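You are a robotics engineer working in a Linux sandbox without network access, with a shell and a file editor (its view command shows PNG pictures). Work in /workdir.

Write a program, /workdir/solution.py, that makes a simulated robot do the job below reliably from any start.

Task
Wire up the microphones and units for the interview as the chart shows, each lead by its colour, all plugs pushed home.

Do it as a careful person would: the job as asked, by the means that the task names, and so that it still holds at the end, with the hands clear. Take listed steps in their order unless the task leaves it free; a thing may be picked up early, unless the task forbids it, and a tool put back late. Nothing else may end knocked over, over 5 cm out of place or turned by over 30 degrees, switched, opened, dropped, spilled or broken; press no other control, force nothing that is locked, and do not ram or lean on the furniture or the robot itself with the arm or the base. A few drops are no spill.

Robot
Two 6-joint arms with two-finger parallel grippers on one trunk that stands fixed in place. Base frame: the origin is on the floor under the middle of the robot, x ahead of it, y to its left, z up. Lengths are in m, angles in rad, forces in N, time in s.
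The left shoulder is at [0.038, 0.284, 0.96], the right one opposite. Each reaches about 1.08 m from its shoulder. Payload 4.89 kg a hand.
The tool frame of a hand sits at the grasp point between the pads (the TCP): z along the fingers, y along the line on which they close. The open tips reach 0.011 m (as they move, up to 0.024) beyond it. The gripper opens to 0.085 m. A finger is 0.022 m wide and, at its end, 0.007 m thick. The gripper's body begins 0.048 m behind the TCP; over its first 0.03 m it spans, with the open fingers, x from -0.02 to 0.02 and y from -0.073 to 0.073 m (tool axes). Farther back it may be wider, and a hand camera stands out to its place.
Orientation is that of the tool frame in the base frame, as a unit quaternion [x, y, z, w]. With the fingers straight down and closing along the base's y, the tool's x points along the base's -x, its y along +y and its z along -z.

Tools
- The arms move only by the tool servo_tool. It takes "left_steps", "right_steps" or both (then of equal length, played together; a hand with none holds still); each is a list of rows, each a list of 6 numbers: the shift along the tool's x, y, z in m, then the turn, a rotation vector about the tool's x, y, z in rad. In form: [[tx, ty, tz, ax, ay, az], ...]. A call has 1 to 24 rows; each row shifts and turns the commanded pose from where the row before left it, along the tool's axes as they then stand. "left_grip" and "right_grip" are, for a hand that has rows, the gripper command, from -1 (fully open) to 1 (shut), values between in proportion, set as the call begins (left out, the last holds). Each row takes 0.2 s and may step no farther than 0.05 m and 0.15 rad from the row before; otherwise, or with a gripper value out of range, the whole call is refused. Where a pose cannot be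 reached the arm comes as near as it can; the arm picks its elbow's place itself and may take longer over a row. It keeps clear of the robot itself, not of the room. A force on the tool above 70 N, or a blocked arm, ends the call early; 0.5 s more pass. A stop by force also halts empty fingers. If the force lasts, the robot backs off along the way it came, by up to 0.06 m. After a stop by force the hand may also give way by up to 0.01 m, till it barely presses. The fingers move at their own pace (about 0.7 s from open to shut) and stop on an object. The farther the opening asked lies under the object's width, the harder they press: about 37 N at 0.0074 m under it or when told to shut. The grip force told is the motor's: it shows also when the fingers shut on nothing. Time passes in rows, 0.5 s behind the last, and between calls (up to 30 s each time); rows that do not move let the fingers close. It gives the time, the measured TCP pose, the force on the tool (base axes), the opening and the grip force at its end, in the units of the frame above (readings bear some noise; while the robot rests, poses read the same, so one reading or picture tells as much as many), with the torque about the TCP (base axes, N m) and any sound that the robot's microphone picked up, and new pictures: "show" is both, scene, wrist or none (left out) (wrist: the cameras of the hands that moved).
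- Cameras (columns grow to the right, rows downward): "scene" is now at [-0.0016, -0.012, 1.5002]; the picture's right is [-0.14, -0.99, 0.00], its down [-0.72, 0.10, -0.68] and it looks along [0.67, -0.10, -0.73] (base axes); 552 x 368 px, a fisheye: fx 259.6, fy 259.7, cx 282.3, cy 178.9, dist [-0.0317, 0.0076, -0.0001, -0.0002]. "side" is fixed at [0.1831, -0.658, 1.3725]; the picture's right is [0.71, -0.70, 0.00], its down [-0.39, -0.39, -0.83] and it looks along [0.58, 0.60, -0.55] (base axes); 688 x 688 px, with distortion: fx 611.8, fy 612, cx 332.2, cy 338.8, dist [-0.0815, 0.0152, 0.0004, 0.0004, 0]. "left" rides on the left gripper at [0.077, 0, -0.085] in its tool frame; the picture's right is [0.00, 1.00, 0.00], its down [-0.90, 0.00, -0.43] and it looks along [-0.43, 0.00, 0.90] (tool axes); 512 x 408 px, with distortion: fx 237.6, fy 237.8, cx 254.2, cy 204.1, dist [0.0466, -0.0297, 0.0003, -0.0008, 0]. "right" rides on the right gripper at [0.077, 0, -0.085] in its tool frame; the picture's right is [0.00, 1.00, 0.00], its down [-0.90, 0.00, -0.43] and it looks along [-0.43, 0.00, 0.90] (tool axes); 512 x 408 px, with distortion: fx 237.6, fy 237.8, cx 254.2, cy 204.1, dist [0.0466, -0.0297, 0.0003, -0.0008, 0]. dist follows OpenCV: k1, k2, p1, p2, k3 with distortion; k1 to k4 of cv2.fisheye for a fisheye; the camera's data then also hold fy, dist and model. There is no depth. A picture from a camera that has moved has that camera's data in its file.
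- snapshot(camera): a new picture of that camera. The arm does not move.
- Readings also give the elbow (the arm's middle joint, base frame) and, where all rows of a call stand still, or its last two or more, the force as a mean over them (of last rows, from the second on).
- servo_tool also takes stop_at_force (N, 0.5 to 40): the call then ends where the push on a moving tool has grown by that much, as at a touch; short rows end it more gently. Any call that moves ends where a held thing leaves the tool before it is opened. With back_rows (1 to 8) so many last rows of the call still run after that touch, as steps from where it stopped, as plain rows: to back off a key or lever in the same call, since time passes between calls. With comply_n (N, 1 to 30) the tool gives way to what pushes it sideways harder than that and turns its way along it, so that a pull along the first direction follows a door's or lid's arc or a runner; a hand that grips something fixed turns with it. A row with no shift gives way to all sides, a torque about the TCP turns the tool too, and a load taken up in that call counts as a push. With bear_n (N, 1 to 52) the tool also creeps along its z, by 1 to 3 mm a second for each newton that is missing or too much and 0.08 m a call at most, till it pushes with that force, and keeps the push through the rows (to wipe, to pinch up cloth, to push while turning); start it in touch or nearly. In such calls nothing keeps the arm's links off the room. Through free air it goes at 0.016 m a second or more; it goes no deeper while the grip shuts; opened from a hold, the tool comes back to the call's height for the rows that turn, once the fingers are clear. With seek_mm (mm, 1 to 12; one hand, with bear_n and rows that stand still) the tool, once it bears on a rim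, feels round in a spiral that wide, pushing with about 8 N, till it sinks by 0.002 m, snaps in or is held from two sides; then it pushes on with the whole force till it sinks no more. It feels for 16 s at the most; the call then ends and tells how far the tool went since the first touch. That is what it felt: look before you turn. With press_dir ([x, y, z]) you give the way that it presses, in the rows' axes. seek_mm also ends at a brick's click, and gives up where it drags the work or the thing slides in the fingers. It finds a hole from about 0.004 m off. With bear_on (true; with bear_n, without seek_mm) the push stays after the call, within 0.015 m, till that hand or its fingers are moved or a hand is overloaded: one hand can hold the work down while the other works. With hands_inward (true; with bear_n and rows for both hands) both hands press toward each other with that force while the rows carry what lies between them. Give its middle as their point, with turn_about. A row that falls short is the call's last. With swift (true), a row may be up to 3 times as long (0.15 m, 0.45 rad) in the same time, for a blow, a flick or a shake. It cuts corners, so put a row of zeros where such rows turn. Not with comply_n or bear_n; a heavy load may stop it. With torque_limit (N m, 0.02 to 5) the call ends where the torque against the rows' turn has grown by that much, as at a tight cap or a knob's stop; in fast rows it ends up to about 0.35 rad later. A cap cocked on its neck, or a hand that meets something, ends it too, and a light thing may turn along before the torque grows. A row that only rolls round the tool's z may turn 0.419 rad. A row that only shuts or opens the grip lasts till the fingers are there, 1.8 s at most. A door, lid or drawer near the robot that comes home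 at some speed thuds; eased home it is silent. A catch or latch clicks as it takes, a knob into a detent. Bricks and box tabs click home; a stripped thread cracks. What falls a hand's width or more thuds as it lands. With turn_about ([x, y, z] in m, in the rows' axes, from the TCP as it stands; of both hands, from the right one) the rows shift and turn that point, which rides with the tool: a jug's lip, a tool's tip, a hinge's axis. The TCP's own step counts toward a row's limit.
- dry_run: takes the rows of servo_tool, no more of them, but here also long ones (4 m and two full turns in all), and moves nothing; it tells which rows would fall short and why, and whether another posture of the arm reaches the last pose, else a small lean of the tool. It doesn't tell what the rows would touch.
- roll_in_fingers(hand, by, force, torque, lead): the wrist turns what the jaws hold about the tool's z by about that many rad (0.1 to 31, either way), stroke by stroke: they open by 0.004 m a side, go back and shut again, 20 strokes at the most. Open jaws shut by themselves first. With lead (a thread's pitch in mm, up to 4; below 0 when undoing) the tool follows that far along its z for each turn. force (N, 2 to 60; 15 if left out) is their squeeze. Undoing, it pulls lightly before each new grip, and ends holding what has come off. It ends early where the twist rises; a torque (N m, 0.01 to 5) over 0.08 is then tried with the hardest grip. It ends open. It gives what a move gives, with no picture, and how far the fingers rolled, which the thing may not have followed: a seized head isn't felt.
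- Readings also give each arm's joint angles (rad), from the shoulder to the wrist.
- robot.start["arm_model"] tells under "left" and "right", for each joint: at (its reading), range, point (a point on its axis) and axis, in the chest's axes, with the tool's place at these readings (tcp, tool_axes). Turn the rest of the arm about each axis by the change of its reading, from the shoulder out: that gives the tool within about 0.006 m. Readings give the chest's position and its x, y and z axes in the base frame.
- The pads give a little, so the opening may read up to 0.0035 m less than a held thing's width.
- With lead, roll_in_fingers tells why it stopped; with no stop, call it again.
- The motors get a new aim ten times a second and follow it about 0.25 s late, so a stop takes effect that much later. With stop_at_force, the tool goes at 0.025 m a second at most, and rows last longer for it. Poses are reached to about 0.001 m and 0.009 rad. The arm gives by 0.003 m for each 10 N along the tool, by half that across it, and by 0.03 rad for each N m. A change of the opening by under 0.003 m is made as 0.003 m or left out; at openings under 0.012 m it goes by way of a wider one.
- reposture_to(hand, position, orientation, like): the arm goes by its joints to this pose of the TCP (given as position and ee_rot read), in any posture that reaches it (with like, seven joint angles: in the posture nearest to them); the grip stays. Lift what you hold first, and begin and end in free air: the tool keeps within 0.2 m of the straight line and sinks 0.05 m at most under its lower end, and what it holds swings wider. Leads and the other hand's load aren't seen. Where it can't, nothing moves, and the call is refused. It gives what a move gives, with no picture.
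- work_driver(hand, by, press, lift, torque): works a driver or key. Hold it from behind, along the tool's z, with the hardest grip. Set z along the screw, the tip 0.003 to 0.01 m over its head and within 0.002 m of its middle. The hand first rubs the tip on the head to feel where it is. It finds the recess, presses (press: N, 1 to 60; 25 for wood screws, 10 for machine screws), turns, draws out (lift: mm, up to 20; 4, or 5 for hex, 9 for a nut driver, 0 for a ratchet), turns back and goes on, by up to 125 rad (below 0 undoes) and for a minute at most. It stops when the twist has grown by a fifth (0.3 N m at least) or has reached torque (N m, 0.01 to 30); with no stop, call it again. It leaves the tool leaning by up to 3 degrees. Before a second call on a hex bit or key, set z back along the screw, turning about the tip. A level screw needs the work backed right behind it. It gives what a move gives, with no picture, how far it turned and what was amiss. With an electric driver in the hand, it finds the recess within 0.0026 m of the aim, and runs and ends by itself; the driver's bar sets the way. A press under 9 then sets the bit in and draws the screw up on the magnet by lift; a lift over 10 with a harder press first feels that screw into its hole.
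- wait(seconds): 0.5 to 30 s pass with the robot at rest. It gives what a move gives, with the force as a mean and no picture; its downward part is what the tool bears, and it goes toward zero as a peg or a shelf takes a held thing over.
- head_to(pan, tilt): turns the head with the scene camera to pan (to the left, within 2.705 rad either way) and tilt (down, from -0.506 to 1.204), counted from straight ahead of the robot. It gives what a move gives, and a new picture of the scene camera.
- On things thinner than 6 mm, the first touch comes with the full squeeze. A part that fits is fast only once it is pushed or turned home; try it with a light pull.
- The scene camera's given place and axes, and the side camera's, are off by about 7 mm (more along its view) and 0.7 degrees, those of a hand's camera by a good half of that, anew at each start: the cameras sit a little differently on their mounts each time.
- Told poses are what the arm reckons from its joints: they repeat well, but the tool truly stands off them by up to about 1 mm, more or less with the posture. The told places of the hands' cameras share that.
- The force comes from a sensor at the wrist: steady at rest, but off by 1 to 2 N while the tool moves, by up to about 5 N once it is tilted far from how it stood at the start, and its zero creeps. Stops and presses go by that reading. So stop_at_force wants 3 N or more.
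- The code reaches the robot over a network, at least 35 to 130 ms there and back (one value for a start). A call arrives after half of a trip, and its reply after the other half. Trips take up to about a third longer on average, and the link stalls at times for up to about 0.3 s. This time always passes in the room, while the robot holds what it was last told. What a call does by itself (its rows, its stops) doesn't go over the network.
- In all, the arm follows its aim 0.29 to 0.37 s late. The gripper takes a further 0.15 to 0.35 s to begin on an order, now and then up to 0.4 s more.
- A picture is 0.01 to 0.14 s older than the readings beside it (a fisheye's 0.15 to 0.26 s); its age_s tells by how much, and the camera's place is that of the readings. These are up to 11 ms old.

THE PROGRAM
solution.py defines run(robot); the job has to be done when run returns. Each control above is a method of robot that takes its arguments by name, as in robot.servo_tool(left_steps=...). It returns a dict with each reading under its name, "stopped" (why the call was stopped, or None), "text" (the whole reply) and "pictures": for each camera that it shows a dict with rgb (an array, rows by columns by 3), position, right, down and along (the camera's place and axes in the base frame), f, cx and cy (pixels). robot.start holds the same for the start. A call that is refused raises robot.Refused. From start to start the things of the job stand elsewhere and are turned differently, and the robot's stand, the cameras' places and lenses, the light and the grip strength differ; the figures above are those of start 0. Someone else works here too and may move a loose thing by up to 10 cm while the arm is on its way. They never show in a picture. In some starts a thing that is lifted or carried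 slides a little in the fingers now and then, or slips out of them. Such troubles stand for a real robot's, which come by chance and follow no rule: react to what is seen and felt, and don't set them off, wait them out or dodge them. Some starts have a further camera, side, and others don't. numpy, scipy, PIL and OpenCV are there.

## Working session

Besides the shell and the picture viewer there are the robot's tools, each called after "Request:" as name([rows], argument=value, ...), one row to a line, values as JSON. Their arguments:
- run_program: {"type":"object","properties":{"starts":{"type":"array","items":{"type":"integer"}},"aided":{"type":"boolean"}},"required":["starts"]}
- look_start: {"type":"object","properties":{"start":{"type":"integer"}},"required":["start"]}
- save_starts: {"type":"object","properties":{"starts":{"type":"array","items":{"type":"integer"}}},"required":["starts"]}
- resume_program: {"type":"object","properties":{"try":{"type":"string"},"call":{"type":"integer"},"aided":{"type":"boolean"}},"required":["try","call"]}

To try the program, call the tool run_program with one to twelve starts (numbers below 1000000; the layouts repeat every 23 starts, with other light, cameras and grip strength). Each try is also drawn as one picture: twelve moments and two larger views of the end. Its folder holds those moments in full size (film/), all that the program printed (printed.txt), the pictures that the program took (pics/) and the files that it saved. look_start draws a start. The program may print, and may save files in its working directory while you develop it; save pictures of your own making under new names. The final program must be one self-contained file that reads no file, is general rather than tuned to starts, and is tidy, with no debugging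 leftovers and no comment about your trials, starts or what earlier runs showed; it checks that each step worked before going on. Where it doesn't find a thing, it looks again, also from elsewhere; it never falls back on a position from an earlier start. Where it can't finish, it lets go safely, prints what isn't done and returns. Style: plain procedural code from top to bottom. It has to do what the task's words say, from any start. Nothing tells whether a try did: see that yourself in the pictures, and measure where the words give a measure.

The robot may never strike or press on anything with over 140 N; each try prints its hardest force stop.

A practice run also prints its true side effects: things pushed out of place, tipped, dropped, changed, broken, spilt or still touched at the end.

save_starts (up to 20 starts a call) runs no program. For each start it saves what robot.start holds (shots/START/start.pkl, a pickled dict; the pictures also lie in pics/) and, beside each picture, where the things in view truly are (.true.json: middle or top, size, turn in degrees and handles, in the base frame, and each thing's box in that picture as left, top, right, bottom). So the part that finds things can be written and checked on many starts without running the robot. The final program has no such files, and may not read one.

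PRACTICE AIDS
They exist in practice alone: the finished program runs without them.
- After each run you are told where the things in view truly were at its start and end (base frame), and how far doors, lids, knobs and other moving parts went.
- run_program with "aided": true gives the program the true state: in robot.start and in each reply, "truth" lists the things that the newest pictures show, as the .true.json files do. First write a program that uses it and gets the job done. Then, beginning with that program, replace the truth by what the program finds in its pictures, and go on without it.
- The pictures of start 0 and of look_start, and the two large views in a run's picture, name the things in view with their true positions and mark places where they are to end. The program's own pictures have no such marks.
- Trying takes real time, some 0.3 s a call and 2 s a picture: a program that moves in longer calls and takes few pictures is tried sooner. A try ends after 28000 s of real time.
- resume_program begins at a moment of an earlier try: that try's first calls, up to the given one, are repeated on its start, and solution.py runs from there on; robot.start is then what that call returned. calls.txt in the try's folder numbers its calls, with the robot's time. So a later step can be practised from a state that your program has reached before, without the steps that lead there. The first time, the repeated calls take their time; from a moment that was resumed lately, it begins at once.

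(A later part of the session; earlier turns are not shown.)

View /workdir/tmp/side0.png

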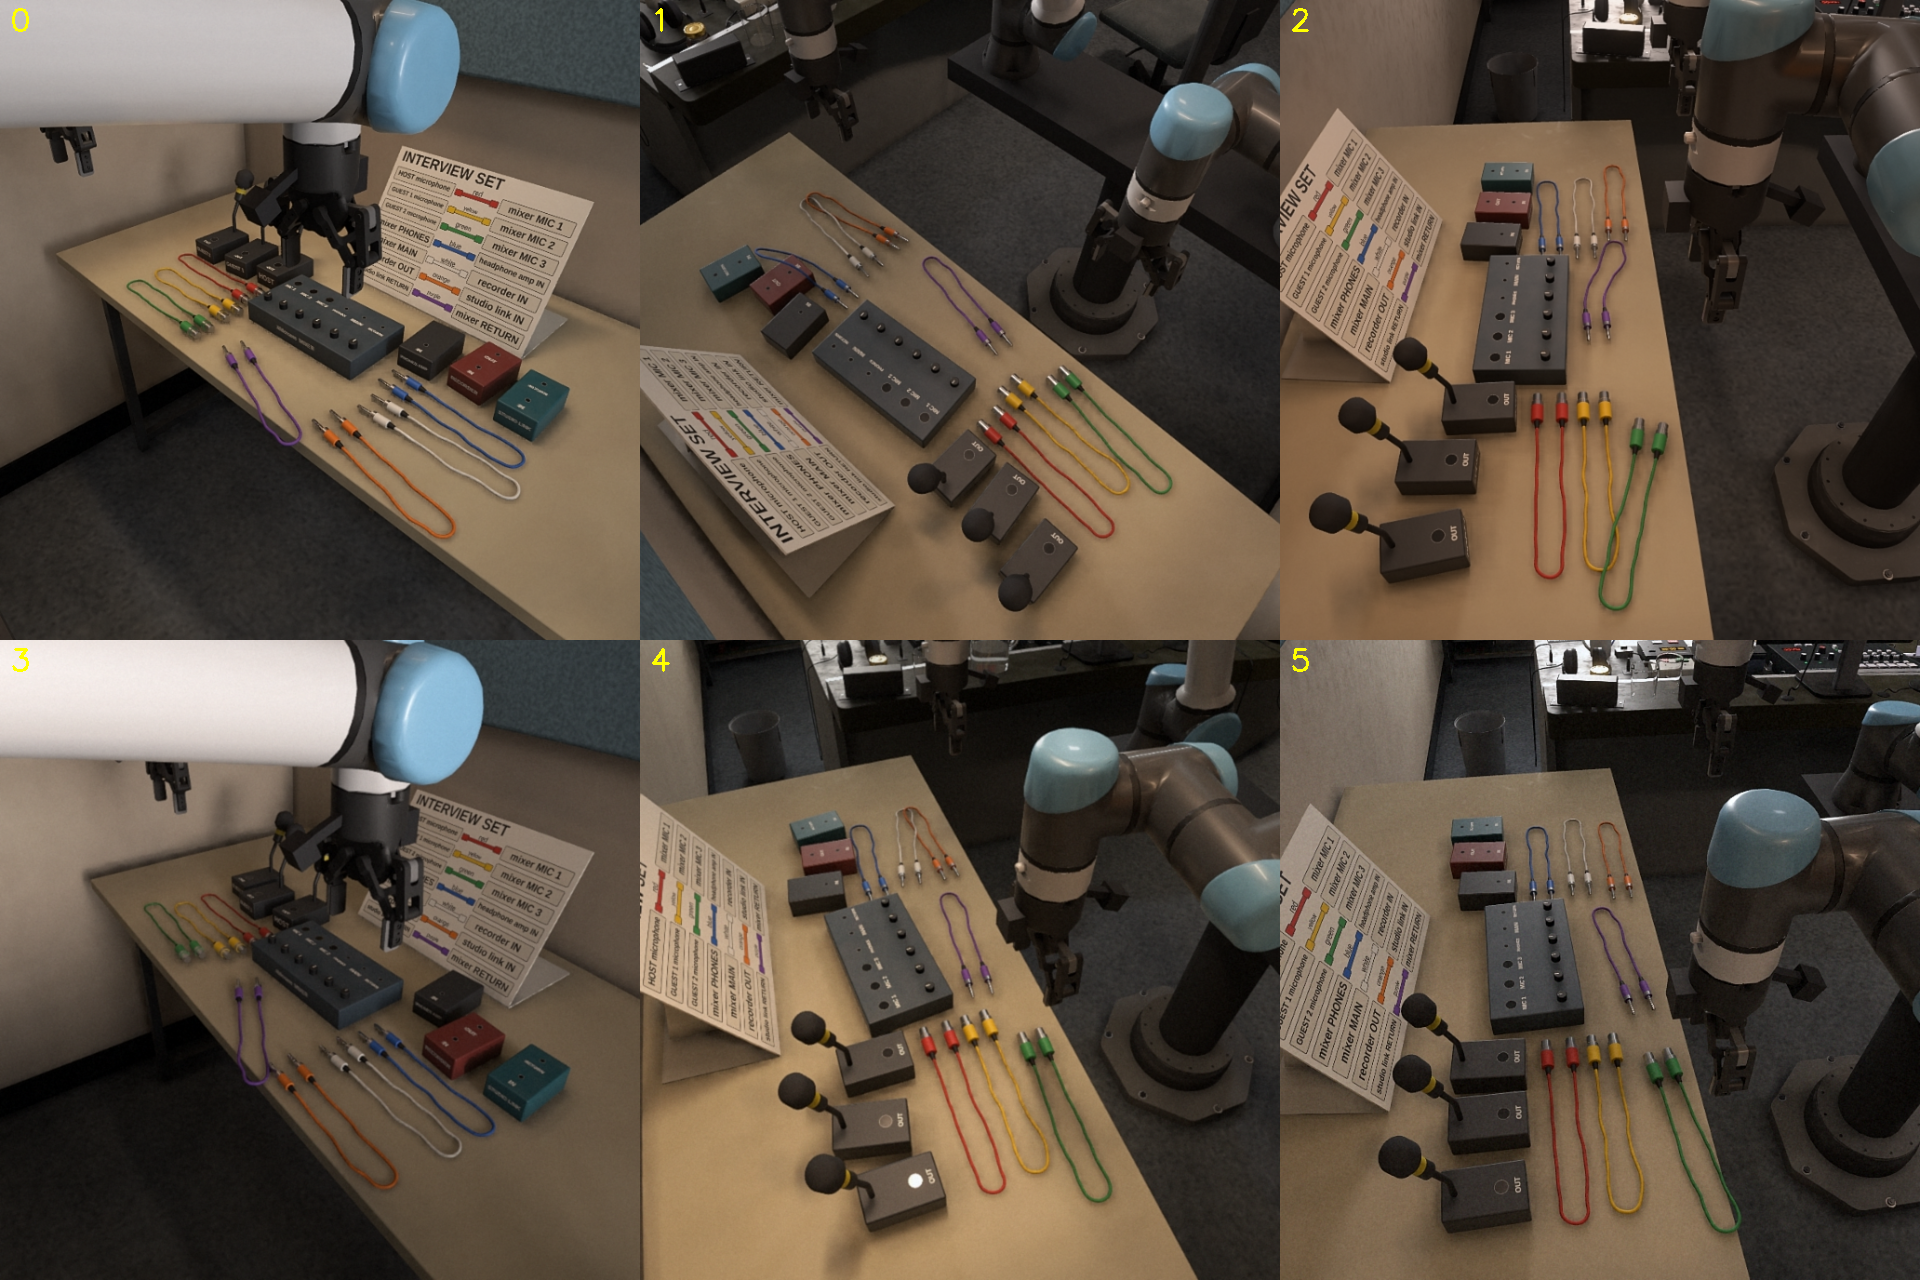

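View /workdir/tmp/side6.png

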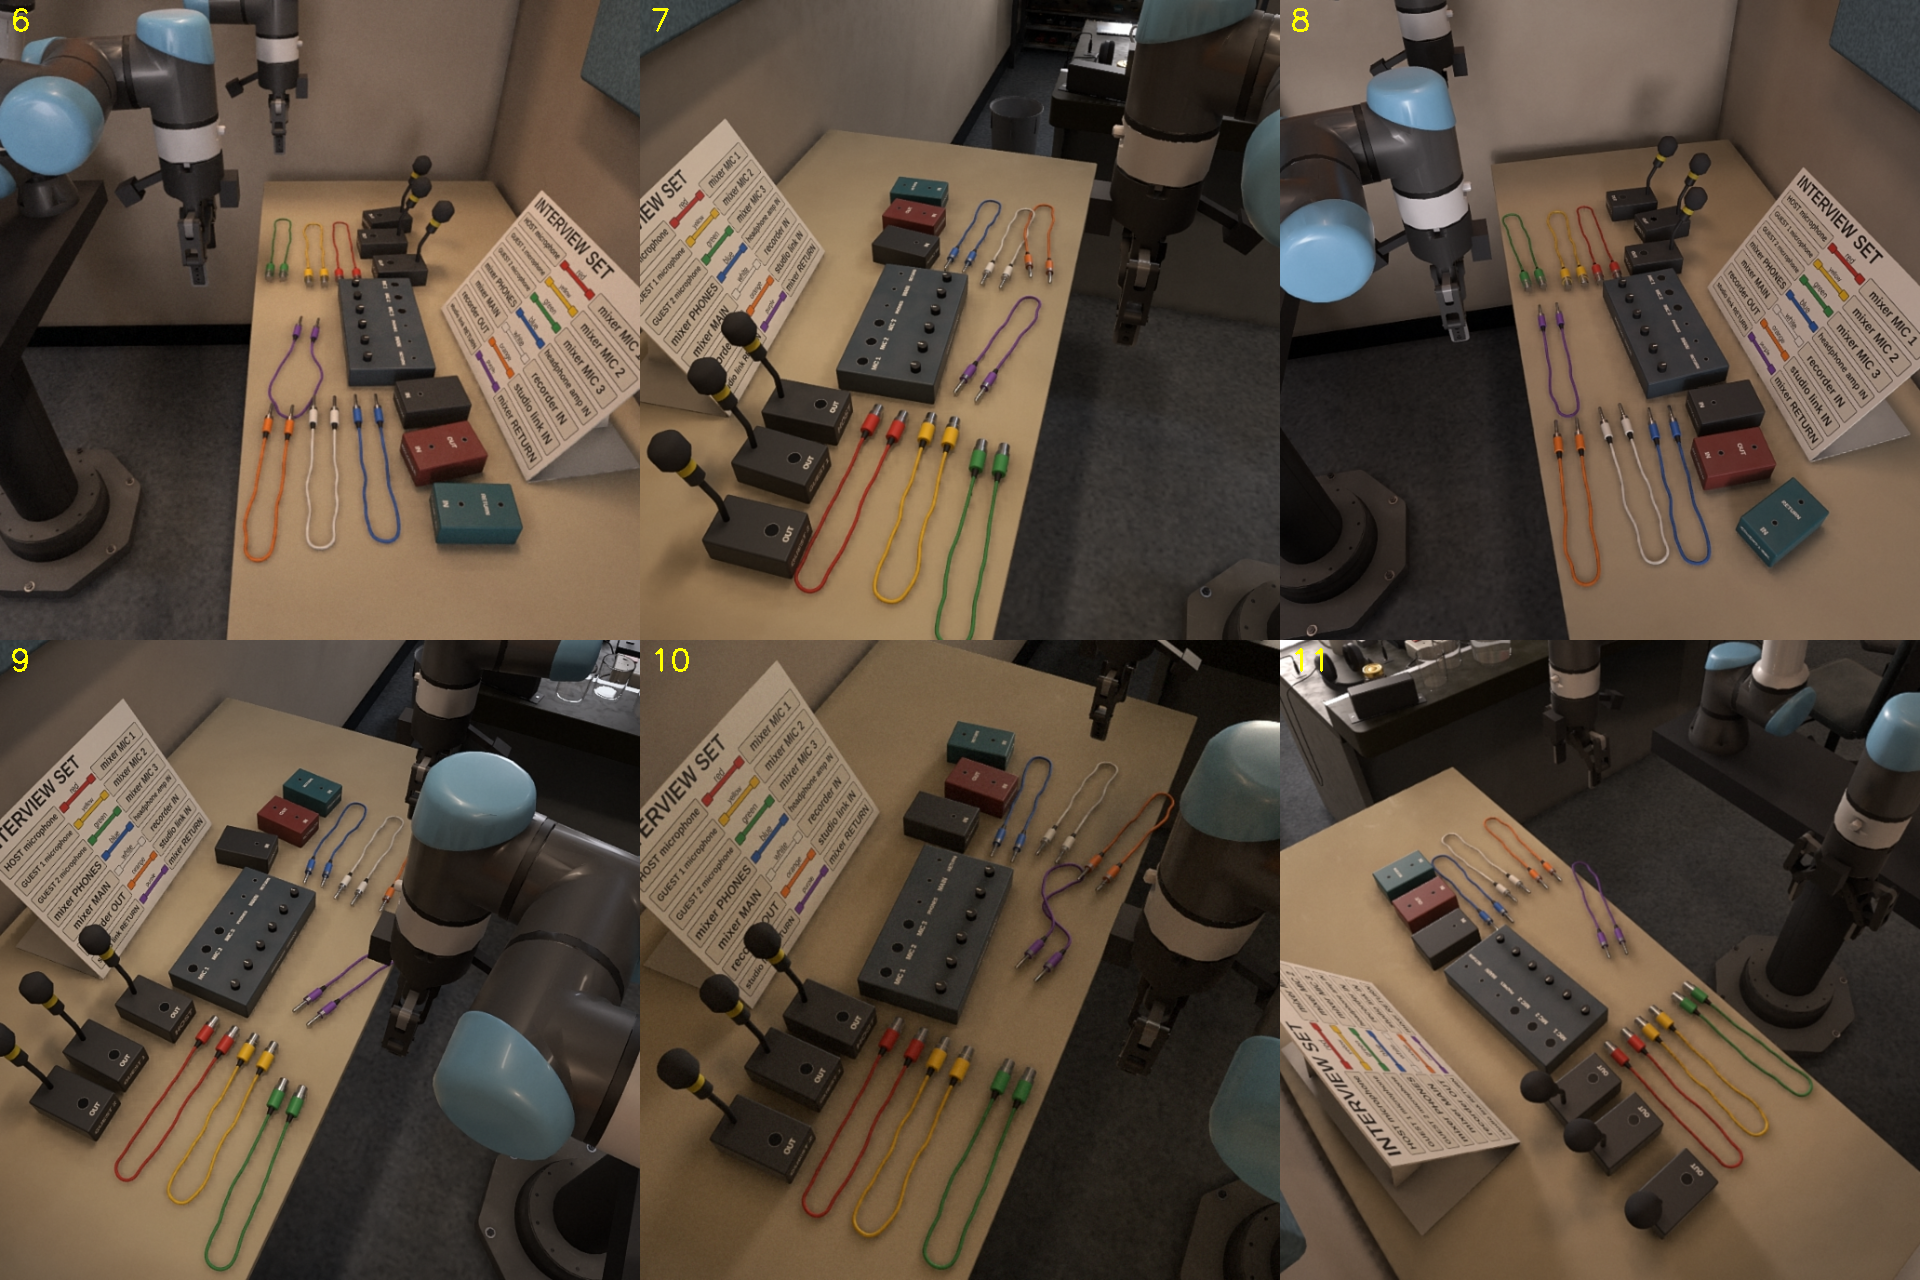

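View /workdir/tmp/side12.png

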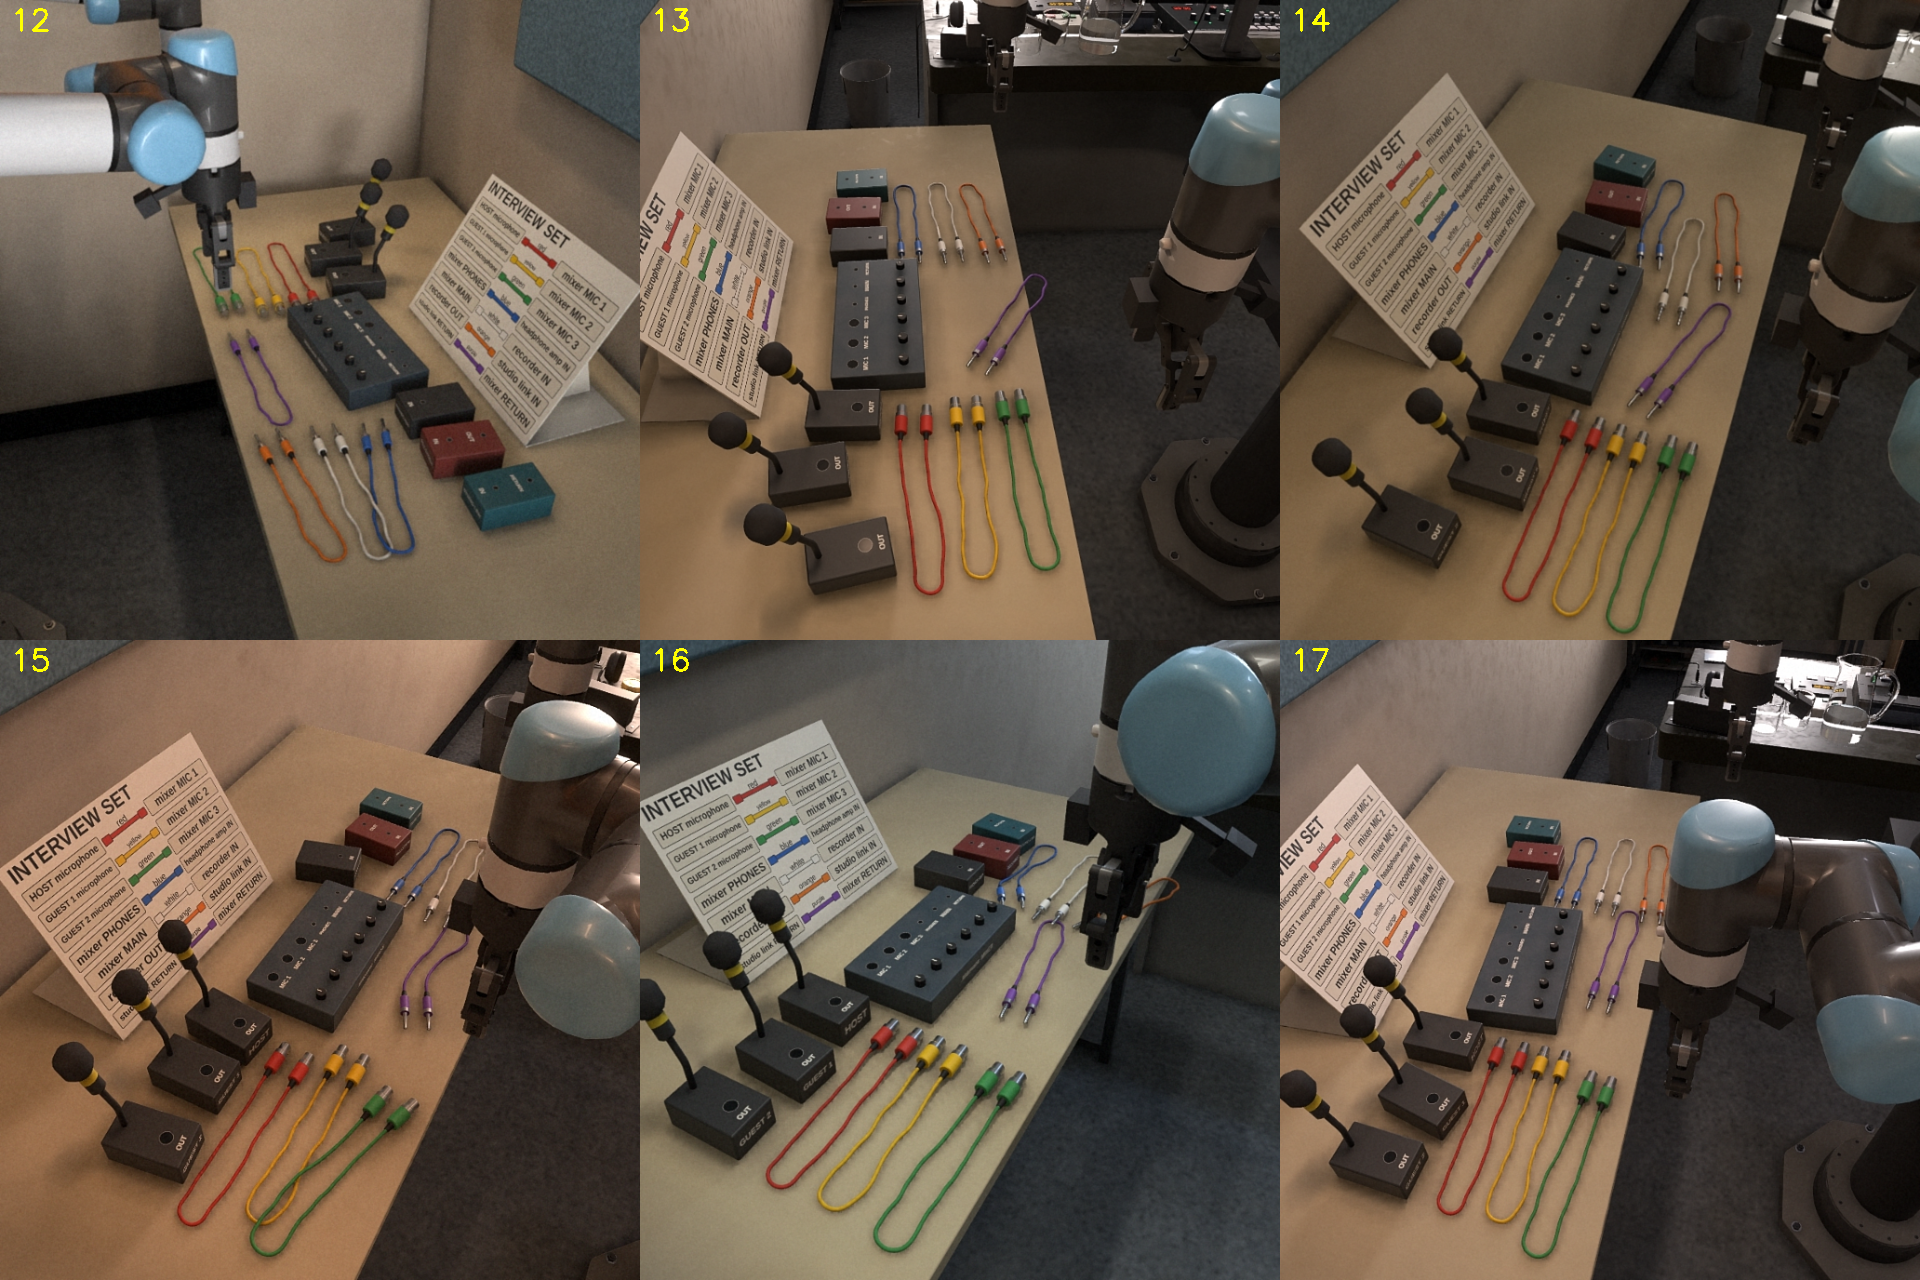

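View /workdir/tmp/side18.png

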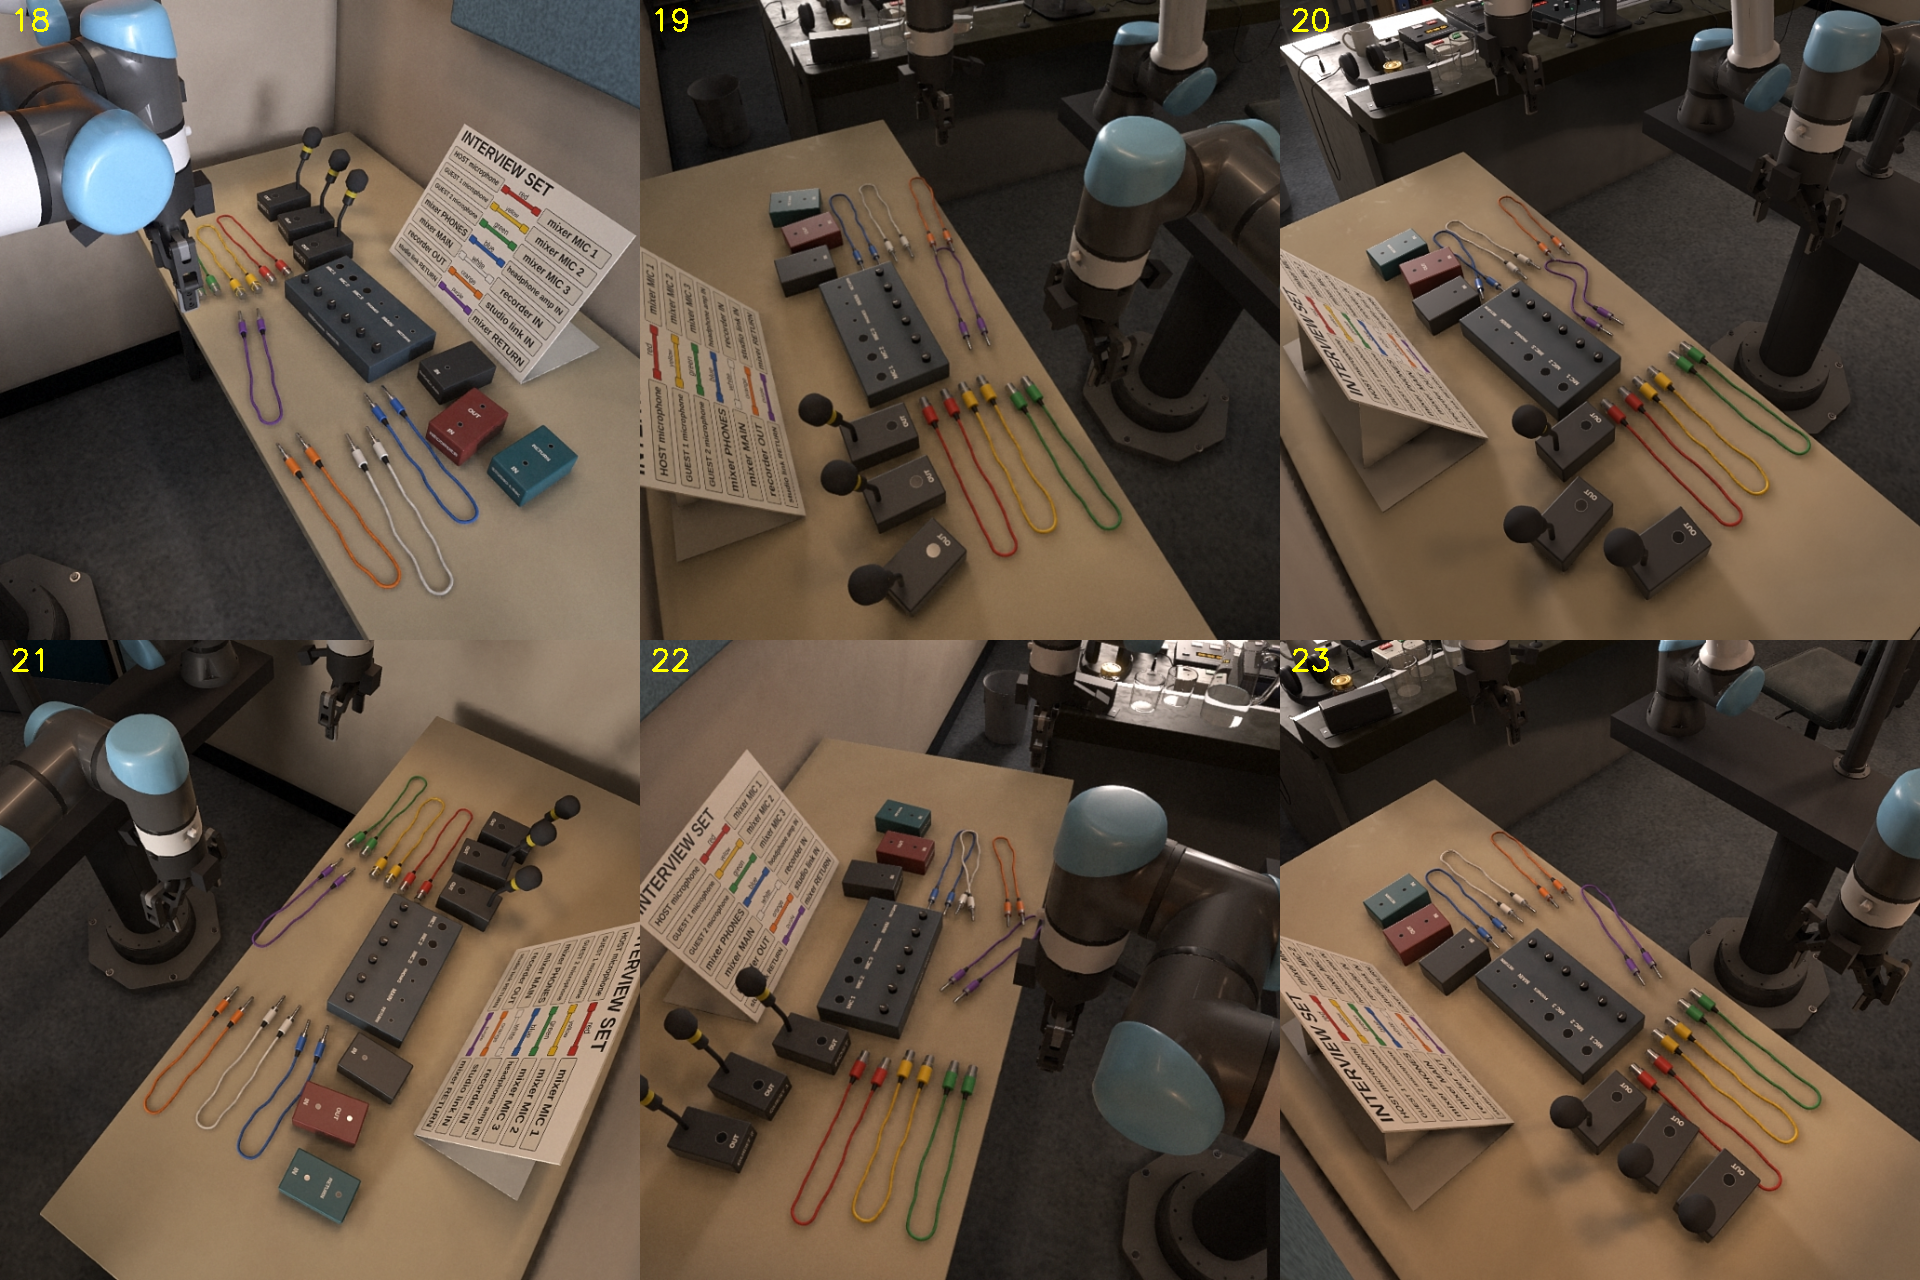

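```bash
cd /workdir && python3 -c "
import json,glob,collections
names=collections.Counter()
for s in range(26):
    for f in glob.glob(f'shots/{s}/pics/*.true.json'):
        for t in json.load(open(f))['things']: names[t['name']]+=1
print(names)
for f in glob.glob('shots/0/pics/*.true.json'): print(f,[t['name'] for t in json.load(open(f))['things']])
"
```

```text
Counter({'red microphone plug': 208, 'yellow microphone plug': 208, 'green microphone plug': 208, 'blue jack plug': 208, 'white jack plug': 208, 'red patch lead': 104, 'yellow patch lead': 104, 'green patch lead': 104, 'blue patch lead': 104, 'white patch lead': 104, 'orange patch lead': 104})
shots/0/pics/000_side.true.json ['red patch lead', 'red microphone plug', 'red microphone plug', 'yellow patch lead', 'yellow microphone plug', 'yellow microphone plug', 'green patch lead', 'green microphone plug', 'green microphone plug', 'blue patch lead', 'blue jack plug', 'blue jack plug', 'white patch lead', 'white jack plug', 'white jack plug', 'orange patch lead']
shots/0/pics/000_scene.true.json ['red patch lead', 'red microphone plug', 'red microphone plug', 'yellow patch lead', 'yellow microphone plug', 'yellow microphone plug', 'green patch lead', 'green microphone plug', 'green microphone plug', 'blue patch lead', 'blue jack plug', 'blue jack plug', 'white patch lead', 'white jack plug', 'white jack plug', 'orange patch lead']
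shots/0/pics/000_right.true.json ['red patch lead', 'red microphone plug', 'red microphone plug', 'yellow patch lead', 'yellow microphone plug', 'yellow microphone plug', 'green patch lead', 'green microphone plug', 'green microphone plug', 'blue patch lead', 'blue jack plug', 'blue jack plug', 'white patch lead', 'white jack plug', 'white jack plug', 'orange patch lead']
shots/0/pics/000_left.true.json ['red patch lead', 'red microphone plug', 'red microphone plug', 'yellow patch lead', 'yellow microphone plug', 'yellow microphone plug', 'green patch lead', 'green microphone plug', 'green microphone plug', 'blue patch lead', 'blue jack plug', 'blue jack plug', 'white patch lead', 'white jack plug', 'white jack plug', 'orange patch lead']
```

```bash
cd /workdir && python3 -c "
import json,glob,collections,pickle
import numpy as np
for s in range(26):
    T=json.load(open(f'shots/{s}/pics/000_side.true.json'))['things']
    d=pickle.load(open(f'shots/{s}/start.pkl','rb'))
    P=[t for t in T if 'plug' in t['name']]
    print(s,'z',P[0]['centre'][2],' '.join('%s(%.3f,%.3f,%d)'%(t['name'][0],t['centre'][0],t['centre'][1],(t['yaw']+90)%180-90) for t in P[::2]),'|',d['left_position'],d['right_position'],d['chest position'][2], d['head pan, tilt'], list(d['pictures']), round(d['pictures']['left']['f']),d['pictures']['left']['rgb'].shape,round(d['pictures']['scene']['f']),d['pictures']['scene']['rgb'].shape, d['pictures']['scene']['model'])
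"

```

```text
0 z 0.75 r(0.789,0.163,-1) y(0.718,0.146,0) g(0.644,0.139,-1) b(0.788,-0.246,-3) w(0.717,-0.265,1) | [0.5201, 0.2087, 1.0929] [0.5765, -0.2756, 1.0689] 0.9599 [-0.141, 0.82] ['scene', 'right', 'left', 'side'] 238 (408, 512, 3) 260 (368, 552, 3) fisheye
1 z 0.75 r(0.787,0.213,-1) y(0.718,0.196,0) g(0.644,0.248,-7) b(0.806,-0.207,3) w(0.715,-0.231,0) | [0.5888, 0.2368, 1.0299] [0.6948, -0.3186, 1.036] 0.96 [0.026, 0.768] ['scene', 'right', 'left', 'side'] 238 (408, 512, 3) 260 (368, 552, 3) fisheye
2 z 0.75 r(0.786,0.146,0) y(0.718,0.146,0) g(0.638,0.206,-17) b(0.787,-0.241,3) w(0.718,-0.242,-1) | [0.6196, 0.2158, 1.1005] [0.5805, -0.2313, 1.0773] 0.9599 [-0.108, 0.799] ['scene', 'right', 'left', 'side'] 238 (408, 512, 3) 260 (368, 552, 3) fisheye
3 z 0.75 r(0.786,0.196,0) y(0.718,0.196,0) g(0.647,0.231,-4) b(0.787,-0.192,0) w(0.716,-0.184,2) | [0.6763, 0.2735, 1.0432] [0.6572, -0.2973, 1.0625] 0.9599 [0.262, 0.48] ['scene', 'right', 'left', 'side'] 238 (408, 512, 3) 260 (368, 552, 3) fisheye
4 z 0.75 r(0.786,0.146,0) y(0.718,0.146,0) g(0.645,0.209,-3) b(0.799,-0.243,1) w(0.719,-0.264,-10) | [0.7017, 0.234, 1.0018] [0.6247, -0.34, 0.9989] 0.9599 [0.314, 1.201] ['scene', 'right', 'left', 'side'] 238 (408, 512, 3) 260 (368, 552, 3) fisheye
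5 z 0.75 r(0.786,0.146,0) y(0.718,0.146,0) g(0.634,0.184,8) b(0.790,-0.255,0) w(0.712,-0.268,-2) | [0.649, 0.3212, 0.9965] [0.5337, -0.1704, 1.0724] 0.9599 [0.009, 1.091] ['scene', 'right', 'left', 'side'] 238 (408, 512, 3) 260 (368, 552, 3) fisheye
6 z 0.75 r(0.786,0.146,0) y(0.718,0.146,0) g(0.632,0.170,-3) b(0.787,-0.242,0) w(0.715,-0.242,-4) | [0.6618, 0.1852, 1.0453] [0.5665, -0.2244, 1.038] 0.9601 [0.04, 0.853] ['scene', 'right', 'left', 'side'] 238 (408, 512, 3) 260 (368, 552, 3) fisheye
7 z 0.75 r(0.796,0.153,-2) y(0.719,0.145,2) g(0.641,0.172,3) b(0.795,-0.266,-3) w(0.719,-0.238,-4) | [0.527, 0.1909, 1.0731] [0.5166, -0.2163, 1.0669] 0.9598 [-0.033, 0.752] ['scene', 'right', 'left', 'side'] 238 (408, 512, 3) 260 (368, 552, 3) fisheye
8 z 0.75 r(0.786,0.146,0) y(0.718,0.146,0) g(0.634,0.155,5) b(0.793,-0.244,-4) w(0.716,-0.226,1) | [0.5257, 0.195, 1.0923] [0.5244, -0.1972, 1.0301] 0.96 [0.143, 0.93] ['scene', 'right', 'left', 'side'] 238 (408, 512, 3) 260 (368, 552, 3) fisheye
9 z 0.75 r(0.789,0.197,-4) y(0.718,0.196,0) g(0.643,0.244,3) b(0.792,-0.210,10) w(0.715,-0.193,-3) | [0.5189, 0.2121, 1.0752] [0.621, -0.1596, 1.0436] 0.9602 [-0.049, 0.798] ['scene', 'right', 'left', 'side'] 238 (408, 512, 3) 260 (368, 552, 3) fisheye
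10 z 0.75 r(0.786,0.146,0) y(0.718,0.146,0) g(0.629,0.140,0) b(0.794,-0.258,6) w(0.722,-0.287,-6) | [0.5304, 0.1816, 1.0935] [0.7036, -0.3116, 1.0122] 0.9602 [-0.054, 0.4] ['scene', 'right', 'left', 'side'] 238 (408, 512, 3) 260 (368, 552, 3) fisheye
11 z 0.75 r(0.786,0.046,0) y(0.718,0.046,0) g(0.633,0.049,4) b(0.787,-0.342,0) w(0.718,-0.384,4) | [0.571, 0.1642, 1.0386] [0.6065, -0.3167, 1.0173] 0.96 [-0.208, 0.791] ['scene', 'right', 'left', 'side'] 238 (408, 512, 3) 260 (368, 552, 3) fisheye
12 z 0.75 r(0.786,0.196,0) y(0.718,0.196,0) g(0.645,0.222,3) b(0.792,-0.214,-11) w(0.718,-0.200,-4) | [0.6218, 0.3343, 1.0692] [0.583, -0.1773, 1.0732] 0.9602 [0.047, 0.78] ['scene', 'right', 'left', 'side'] 238 (408, 512, 3) 260 (368, 552, 3) fisheye
13 z 0.75 r(0.799,0.107,-3) y(0.718,0.096,0) g(0.647,0.086,3) b(0.799,-0.294,3) w(0.717,-0.293,5) | [0.5494, 0.2265, 1.0333] [0.6582, -0.3317, 1.0628] 0.96 [-0.23, 0.892] ['scene', 'right', 'left', 'side'] 238 (408, 512, 3) 260 (368, 552, 3) fisheye
14 z 0.75 r(0.786,0.096,0) y(0.718,0.096,0) g(0.645,0.088,-2) b(0.802,-0.297,15) w(0.729,-0.187,4) | [0.5436, 0.1365, 1.058] [0.5791, -0.2599, 1.0505] 0.9599 [-0.131, 0.766] ['scene', 'right', 'left', 'side'] 238 (408, 512, 3) 260 (368, 552, 3) fisheye
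15 z 0.75 r(0.789,0.181,0) y(0.718,0.146,0) g(0.636,0.181,-17) b(0.789,-0.244,-3) w(0.714,-0.228,2) | [0.5694, 0.1728, 1.029] [0.6338, -0.2355, 1.0297] 0.9602 [-0.384, 0.897] ['scene', 'right', 'left', 'side'] 238 (408, 512, 3) 260 (368, 552, 3) fisheye
16 z 0.75 r(0.786,0.146,0) y(0.718,0.146,0) g(0.632,0.153,-3) b(0.808,-0.273,30) w(0.726,-0.252,82) | [0.5309, 0.1797, 1.0416] [0.6435, -0.3287, 1.0493] 0.9599 [-0.332, 1.079] ['scene', 'right', 'left', 'side'] 238 (408, 512, 3) 260 (368, 552, 3) fisheye
17 z 0.75 r(0.786,0.246,0) y(0.718,0.246,0) g(0.640,0.275,-6) b(0.800,-0.151,2) w(0.719,-0.160,1) | [0.5399, 0.3552, 0.9961] [0.5353, -0.1663, 1.0817] 0.9599 [0.058, 0.801] ['scene', 'right', 'left', 'side'] 238 (408, 512, 3) 260 (368, 552, 3) fisheye
18 z 0.75 r(0.788,0.156,4) y(0.718,0.146,0) g(0.648,0.181,-2) b(0.796,-0.238,-1) w(0.726,-0.295,-7) | [0.6425, 0.2558, 1.0197] [0.5322, -0.1761, 1.0775] 0.9599 [-0.175, 0.972] ['scene', 'right', 'left', 'side'] 238 (408, 512, 3) 260 (368, 552, 3) fisheye
19 z 0.75 r(0.786,0.146,0) y(0.718,0.146,0) g(0.647,0.178,4) b(0.787,-0.242,0) w(0.718,-0.242,-1) | [0.6723, 0.2728, 1.0144] [0.642, -0.2694, 0.9983] 0.96 [-0.251, 0.672] ['scene', 'right', 'left', 'side'] 238 (408, 512, 3) 260 (368, 552, 3) fisheye
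20 z 0.75 r(0.786,0.096,0) y(0.718,0.096,0) g(0.632,0.092,4) b(0.812,-0.287,13) w(0.722,-0.305,11) | [0.542, 0.1434, 1.0239] [0.6806, -0.3478, 1.0829] 0.96 [-0.438, 0.705] ['scene', 'right', 'left', 'side'] 238 (408, 512, 3) 260 (368, 552, 3) fisheye
21 z 0.75 r(0.786,0.146,0) y(0.718,0.146,0) g(0.641,0.182,-14) b(0.791,-0.255,15) w(0.718,-0.242,-1) | [0.5739, 0.212, 1.0123] [0.599, -0.2495, 1.0228] 0.9601 [-0.295, 0.925] ['scene', 'right', 'left', 'side'] 238 (408, 512, 3) 260 (368, 552, 3) fisheye
22 z 0.75 r(0.788,0.120,-4) y(0.718,0.096,0) g(0.643,0.094,1) b(0.786,-0.285,1) w(0.737,-0.284,25) | [0.5378, 0.1572, 1.0785] [0.6549, -0.4157, 1.0501] 0.96 [-0.075, 0.771] ['scene', 'right', 'left', 'side'] 238 (408, 512, 3) 260 (368, 552, 3) fisheye
23 z 0.75 r(0.789,0.163,-1) y(0.718,0.146,0) g(0.644,0.139,-1) b(0.788,-0.246,-3) w(0.717,-0.265,1) | [0.6631, 0.304, 1.0139] [0.6528, -0.3625, 1.0672] 0.96 [-0.007, 0.962] ['scene', 'right', 'left', 'side'] 238 (408, 512, 3) 260 (368, 552, 3) fisheye
24 z 0.75 r(0.787,0.213,-1) y(0.718,0.196,0) g(0.644,0.248,-7) b(0.806,-0.207,3) w(0.715,-0.231,0) | [0.509, 0.2344, 1.0865] [0.5508, -0.2241, 1.0319] 0.9602 [0.126, 0.81] ['scene', 'right', 'left', 'side'] 238 (408, 512, 3) 260 (368, 552, 3) fisheye
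25 z 0.75 r(0.786,0.146,0) y(0.718,0.146,0) g(0.638,0.206,-17) b(0.787,-0.241,3) w(0.718,-0.242,-1) | [0.5712, 0.2644, 1.0215] [0.6214, -0.2593, 1.1003] 0.96 [0.176, 0.972] ['scene', 'right', 'left', 'side'] 238 (408, 512, 3) 260 (368, 552, 3) fisheye
```

```bash
mkdir -p /workdir/dev && cd /workdir && cat > dev/base.py <<'EOF'
import numpy as np, cv2, pickle, time
from scipy.spatial.transform import Rotation as Rot

CAM_AT = np.array([0.077, 0.0, -0.085])
CAM_TILT = np.arctan2(0.43, 0.903)
S = {}
LOG = []

def unit(v):
    v = np.asarray(v, float)
    return v / np.linalg.norm(v)

def rotv(v):
    return Rot.from_rotvec(v).as_matrix()

def pose(hand):
    r = S['r']
    return np.array(r[hand + '_position'], float), Rot.from_quat(r[hand + '_ee_rot']).as_matrix()

def tool(yaw=0.0, pitch=0.0):
    """fingers down, camera toward robot; pitch>0 leans the fingers forward; yaw about the vertical"""
    return rotv([0, 0, yaw]) @ rotv([0, -pitch, 0]) @ np.diag([-1.0, 1.0, -1.0])

def rows_to(p0, R0, p1, R1, step=0.045, turn=0.14):
    w = Rot.from_matrix(R0.T @ R1).as_rotvec()
    n = int(max(1, np.ceil(np.linalg.norm(p1 - p0) / step), np.ceil(np.linalg.norm(w) / turn)))
    rows = []
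    for i in range(n):
        Ri = R0 @ rotv(w * i / n)
        rows.append([float(x) for x in np.r_[Ri.T @ (p1 - p0) / n, w / n]])
    return rows

def call(name, **kw):
    r = getattr(S['robot'], name)(**kw)
    if 'left_position' in r: S['r'] = r
    return r

def move(hand, p, R, grip=None, step=0.045, turn=0.14, **kw):
    p = np.asarray(p, float)
    p0, R0 = pose(hand)
    rows = rows_to(p0, R0, p, R, step, turn)
    while rows:
        a = {hand + '_steps': rows[:24]}
        if grip is not None: a[hand + '_grip'] = grip
        r = call('servo_tool', **a, **kw)
        rows = rows[24:]
        if r['stopped']: print('STOPPED', r['stopped']); break
    p1, R1 = pose(hand)
    print('move', hand, np.round(p, 4), 'err', np.round((p1 - p) * 1000, 1), np.round(np.degrees(Rot.from_matrix(R1 @ R.T).as_rotvec()), 2), 't', r['time'], 'F', r[hand + '_force'], 'gap', r[hand + '_finger_gap'], r[hand+'_joint angles'])
    return r

def snap(cam, tag=''):
    r = S['robot'].snapshot(camera=cam)
    pic = r['pictures'][cam]
    LOG.append(dict(cam=cam, tag=tag, pic=pic, r={k: v for k, v in S['r'].items() if k not in ('pictures','text')}))
    print('snap', len(LOG) - 1, cam, tag, [k for k in r.keys()] if len(LOG) == 1 else '')
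    return pic

def cam_at(hand, c, R, **kw):
    return move(hand, np.asarray(c) - R @ CAM_AT, R, **kw)

def save():
    pickle.dump(LOG, open('log.pkl', 'wb'))
EOF
cat > dev/e1.py <<'EOF'
def run(robot):
    S['robot'] = robot; S['r'] = robot.start
    try:
        D = tool(0, -CAM_TILT)
        cam_at('left', [0.76, 0.22, 1.10], D); snap('left', 'over left')
        cam_at('left', [0.76, 0.15, 0.92], D); snap('left', 'plugs')
        cam_at('left', [0.80, 0.25, 0.98], tool(0, 0)); snap('left', 'mics')
        cam_at('left', [0.78, 0.0, 0.98], tool(0, 0)); snap('left', 'mixer')
        cam_at('left', [0.80, 0.05, 0.94], tool(0, 0)); snap('left', 'mixer close')
        cam_at('left', [0.72, 0.04, 0.95], tool(0, 0.2)); snap('left', 'mixer close')
        cam_at('left', [0.70, 0.04, 0.93], tool(np.pi/2, -0.2)); 
        cam_at('left', [0.70, 0.04, 0.88], tool(np.pi/2, 0.0)); snap('left', 'plug ends'); snap('side')
        cam_at('left', [0.70, 0.06, 0.85], tool(np.pi/2, 0.3)); snap('left', 'plug ends')
        cam_at('left', [0.70, 0.25, 1.10], tool(0, 0.0))
        cam_at('right', [0.76, -0.28, 1.10], D); snap('right', 'over right')
        cam_at('right', [0.76, -0.26, 0.92], D); snap('right', 'plugs')
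        cam_at('right', [0.84, -0.30, 0.94], tool(0, 0)); snap('right', 'units')
        cam_at('right', [0.70, -0.05, 1.0], tool(0, 0.5)); snap('right', 'chart'); snap('side'); snap('scene')
    finally:
        save()
EOF
cat dev/base.py dev/e1.py > solution.py
```

```text
(no output)
```

Request:
run_program(starts=[0])

```text
start 0: the program ran to its end; ended at 28 s after 29 calls; force stops 0; side effects: none; picture: runs/003_start0/film.png
truly, at the start (base frame, m): red patch lead middle [0.812, 0.305, 0.744]; red microphone plug middle [0.789, 0.163, 0.75], turned 179.0 degrees; red microphone plug middle [0.827, 0.162, 0.75], turned -1.0 degrees; yellow patch lead middle [0.735, 0.288, 0.744]; yellow microphone plug middle [0.718, 0.146, 0.75], turned 0.0 degrees; yellow microphone plug middle [0.752, 0.146, 0.75], turned -180.0 degrees; green patch lead middle [0.663, 0.281, 0.744]; green microphone plug middle [0.644, 0.139, 0.75], turned -1.0 degrees; green microphone plug middle [0.675, 0.138, 0.75], turned 179.0 degrees; blue patch lead middle [0.799, -0.383, 0.743]; blue jack plug middle [0.788, -0.246, 0.747], turned -3.0 degrees; blue jack plug middle [0.823, -0.248, 0.747], turned 176.0 degrees; white patch lead middle [0.739, -0.401, 0.743]; white jack plug middle [0.717, -0.265, 0.747], turned -179.0 degrees; white jack plug middle [0.752, -0.263, 0.747], turned 2.0 degrees; orange patch lead middle [0.635, -0.374, 0.743]
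truly, at the end (base frame, m): red patch lead middle [0.812, 0.305, 0.744]; red microphone plug middle [0.789, 0.163, 0.75], turned 179.0 degrees; red microphone plug middle [0.827, 0.162, 0.75], turned -1.0 degrees; yellow patch lead middle [0.735, 0.288, 0.744]; yellow microphone plug middle [0.718, 0.146, 0.75], turned 0.0 degrees; yellow microphone plug middle [0.752, 0.146, 0.75], turned -180.0 degrees; green patch lead middle [0.663, 0.281, 0.744]; green microphone plug middle [0.644, 0.139, 0.75], turned -1.0 degrees; green microphone plug middle [0.675, 0.138, 0.75], turned 179.0 degrees; blue patch lead middle [0.799, -0.383, 0.743]; blue jack plug middle [0.788, -0.246, 0.747], turned -3.0 degrees; blue jack plug middle [0.823, -0.248, 0.747], turned 176.0 degrees; white patch lead middle [0.739, -0.401, 0.743]; white jack plug middle [0.717, -0.265, 0.747], turned -179.0 degrees; white jack plug middle [0.752, -0.263, 0.747], turned 2.0 degrees; orange patch lead middle [0.635, -0.374, 0.743]
0.22  0.08 -0.05] t 2.4 F [0.7, 0.6, 0.1] gap 0.0851 [0.079, 1.121, 0.0, 0.178, 0.853, 1.539, 0.072]
snap 0 left over left ['stopped', 'text', 'taken', 'pictures']
move left [0.793  0.15   0.8102] err [-0.4 -1.7  1.3] [-0.27  0.08 -0.17] t 4.2 F [0.7, -0.1, 0.5] gap 0.0851 [0.161, 1.169, 0.0, 0.539, 1.267, 1.499, 0.14]
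snap 1 left plugs 
move left [0.877 0.25  0.895] err [-0.2  1.4 -0.2] [ 0.   -0.11  0.11] t 5.8 F [-0.5, -0.2, -0.6] gap 0.0851 [0.042, 0.923, 0.0, 0.852, 1.778, 1.571, 0.044]
snap 2 left mics 
move left [0.857 0.    0.895] err [ 0.2 -1.  -0.3] [0.11 0.   0.  ] t 7.9 F [-0.6, 0.5, -0.5] gap 0.0851 [0.337, 1.234, 0.0, 0.243, 1.477, 1.573, 0.339]
snap 3 left mixer 
move left [0.877 0.05  0.855] err [-0.1  1.1  0.3] [-0.11  0.11  0.11] t 9.1 F [-0.2, 0.1, -0.3] gap 0.0851 [0.274, 1.194, 0.0, 0.426, 1.618, 1.569, 0.274]
snap 4 left mixer close 
move left [0.8124 0.04   0.882 ] err [-0.1 -0.1 -0.7] [-0.14 -0.36  0.22] t 10.3 F [0.0, 0.5, -0.3] gap 0.0851 [0.326, 0.86, 0.0, 1.07, 2.128, 1.635, 0.323]
snap 5 left mixer close 
move left [0.7    0.0986 0.8314] err [ 0.6 -0.1  1.2] [ 0.26 -0.03 -0.32] t 13.5 F [-0.6, -0.3, 0.8] gap 0.0851 [0.211, 0.672, 0.0, 1.517, 2.229, 1.381, 1.78]
move left [0.7   0.117 0.795] err [-0.6 -0.1  0.7] [0.   0.16 0.  ] t 14.6 F [-0.2, 0.1, 0.3] gap 0.0851 [0.251, 0.733, 0.0, 1.491, 2.218, 1.569, 1.822]
snap 6 left plug ends 
snap 7 side  
move left [0.7    0.1587 0.7916] err [-0.2  0.1 -0.2] [-0.12 -0.01  0.08] t 16.1 F [1.0, 0.2, -0.6] gap 0.0851 [0.293, 0.768, 0.0, 1.445, 2.124, 1.857, 1.878]
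snap 8 left plug ends 
move left [0.777 0.25  1.015] err [ 0.1 -0.4 -0.7] [ 0.   -0.23 -0.11] t 19.3 F [0.0, 0.2, -0.3] gap 0.0851 [0.051, 0.588, 0.0, 1.129, 1.721, 1.573, 0.049]
move right [ 0.793  -0.28    0.9902] err [-0.2  0.5  0.8] [0.14 0.08 0.09] t 21.5 F [-2.1, 0.6, 0.8] gap 0.0851 [0.007, 1.019, 0.0, 0.372, 0.946, 1.567, 0.007]
snap 9 right over right 
move right [ 0.793  -0.26    0.8102] err [ 0.5 -0.9 -0.4] [0.03 0.19 0.11] t 23.3 F [-1.4, 0.4, 1.4] gap 0.0851 [0.03, 1.066, 0.0, 0.749, 1.368, 1.559, 0.026]
snap 10 right plugs 
move right [ 0.917 -0.3    0.855] err [-0.7 -0.5  0.6] [-0.23 -0.23 -0.11] t 24.9 F [-0.7, -0.5, -0.1] gap 0.0851 [-0.016, 1.051, 0.0, 0.712, 1.765, 1.574, -0.014]
snap 11 right units 
move right [ 0.8083 -0.05    0.9623] err [0.3 0.6 0.3] [ 0.2  -0.06 -0.3 ] t 27.1 F [1.4, -0.9, -0.3] gap 0.0851 [0.346, 0.696, 0.0, 1.288, 2.461, 1.733, 0.312]
snap 12 right chart 
snap 13 side  
snap 14 scene
```

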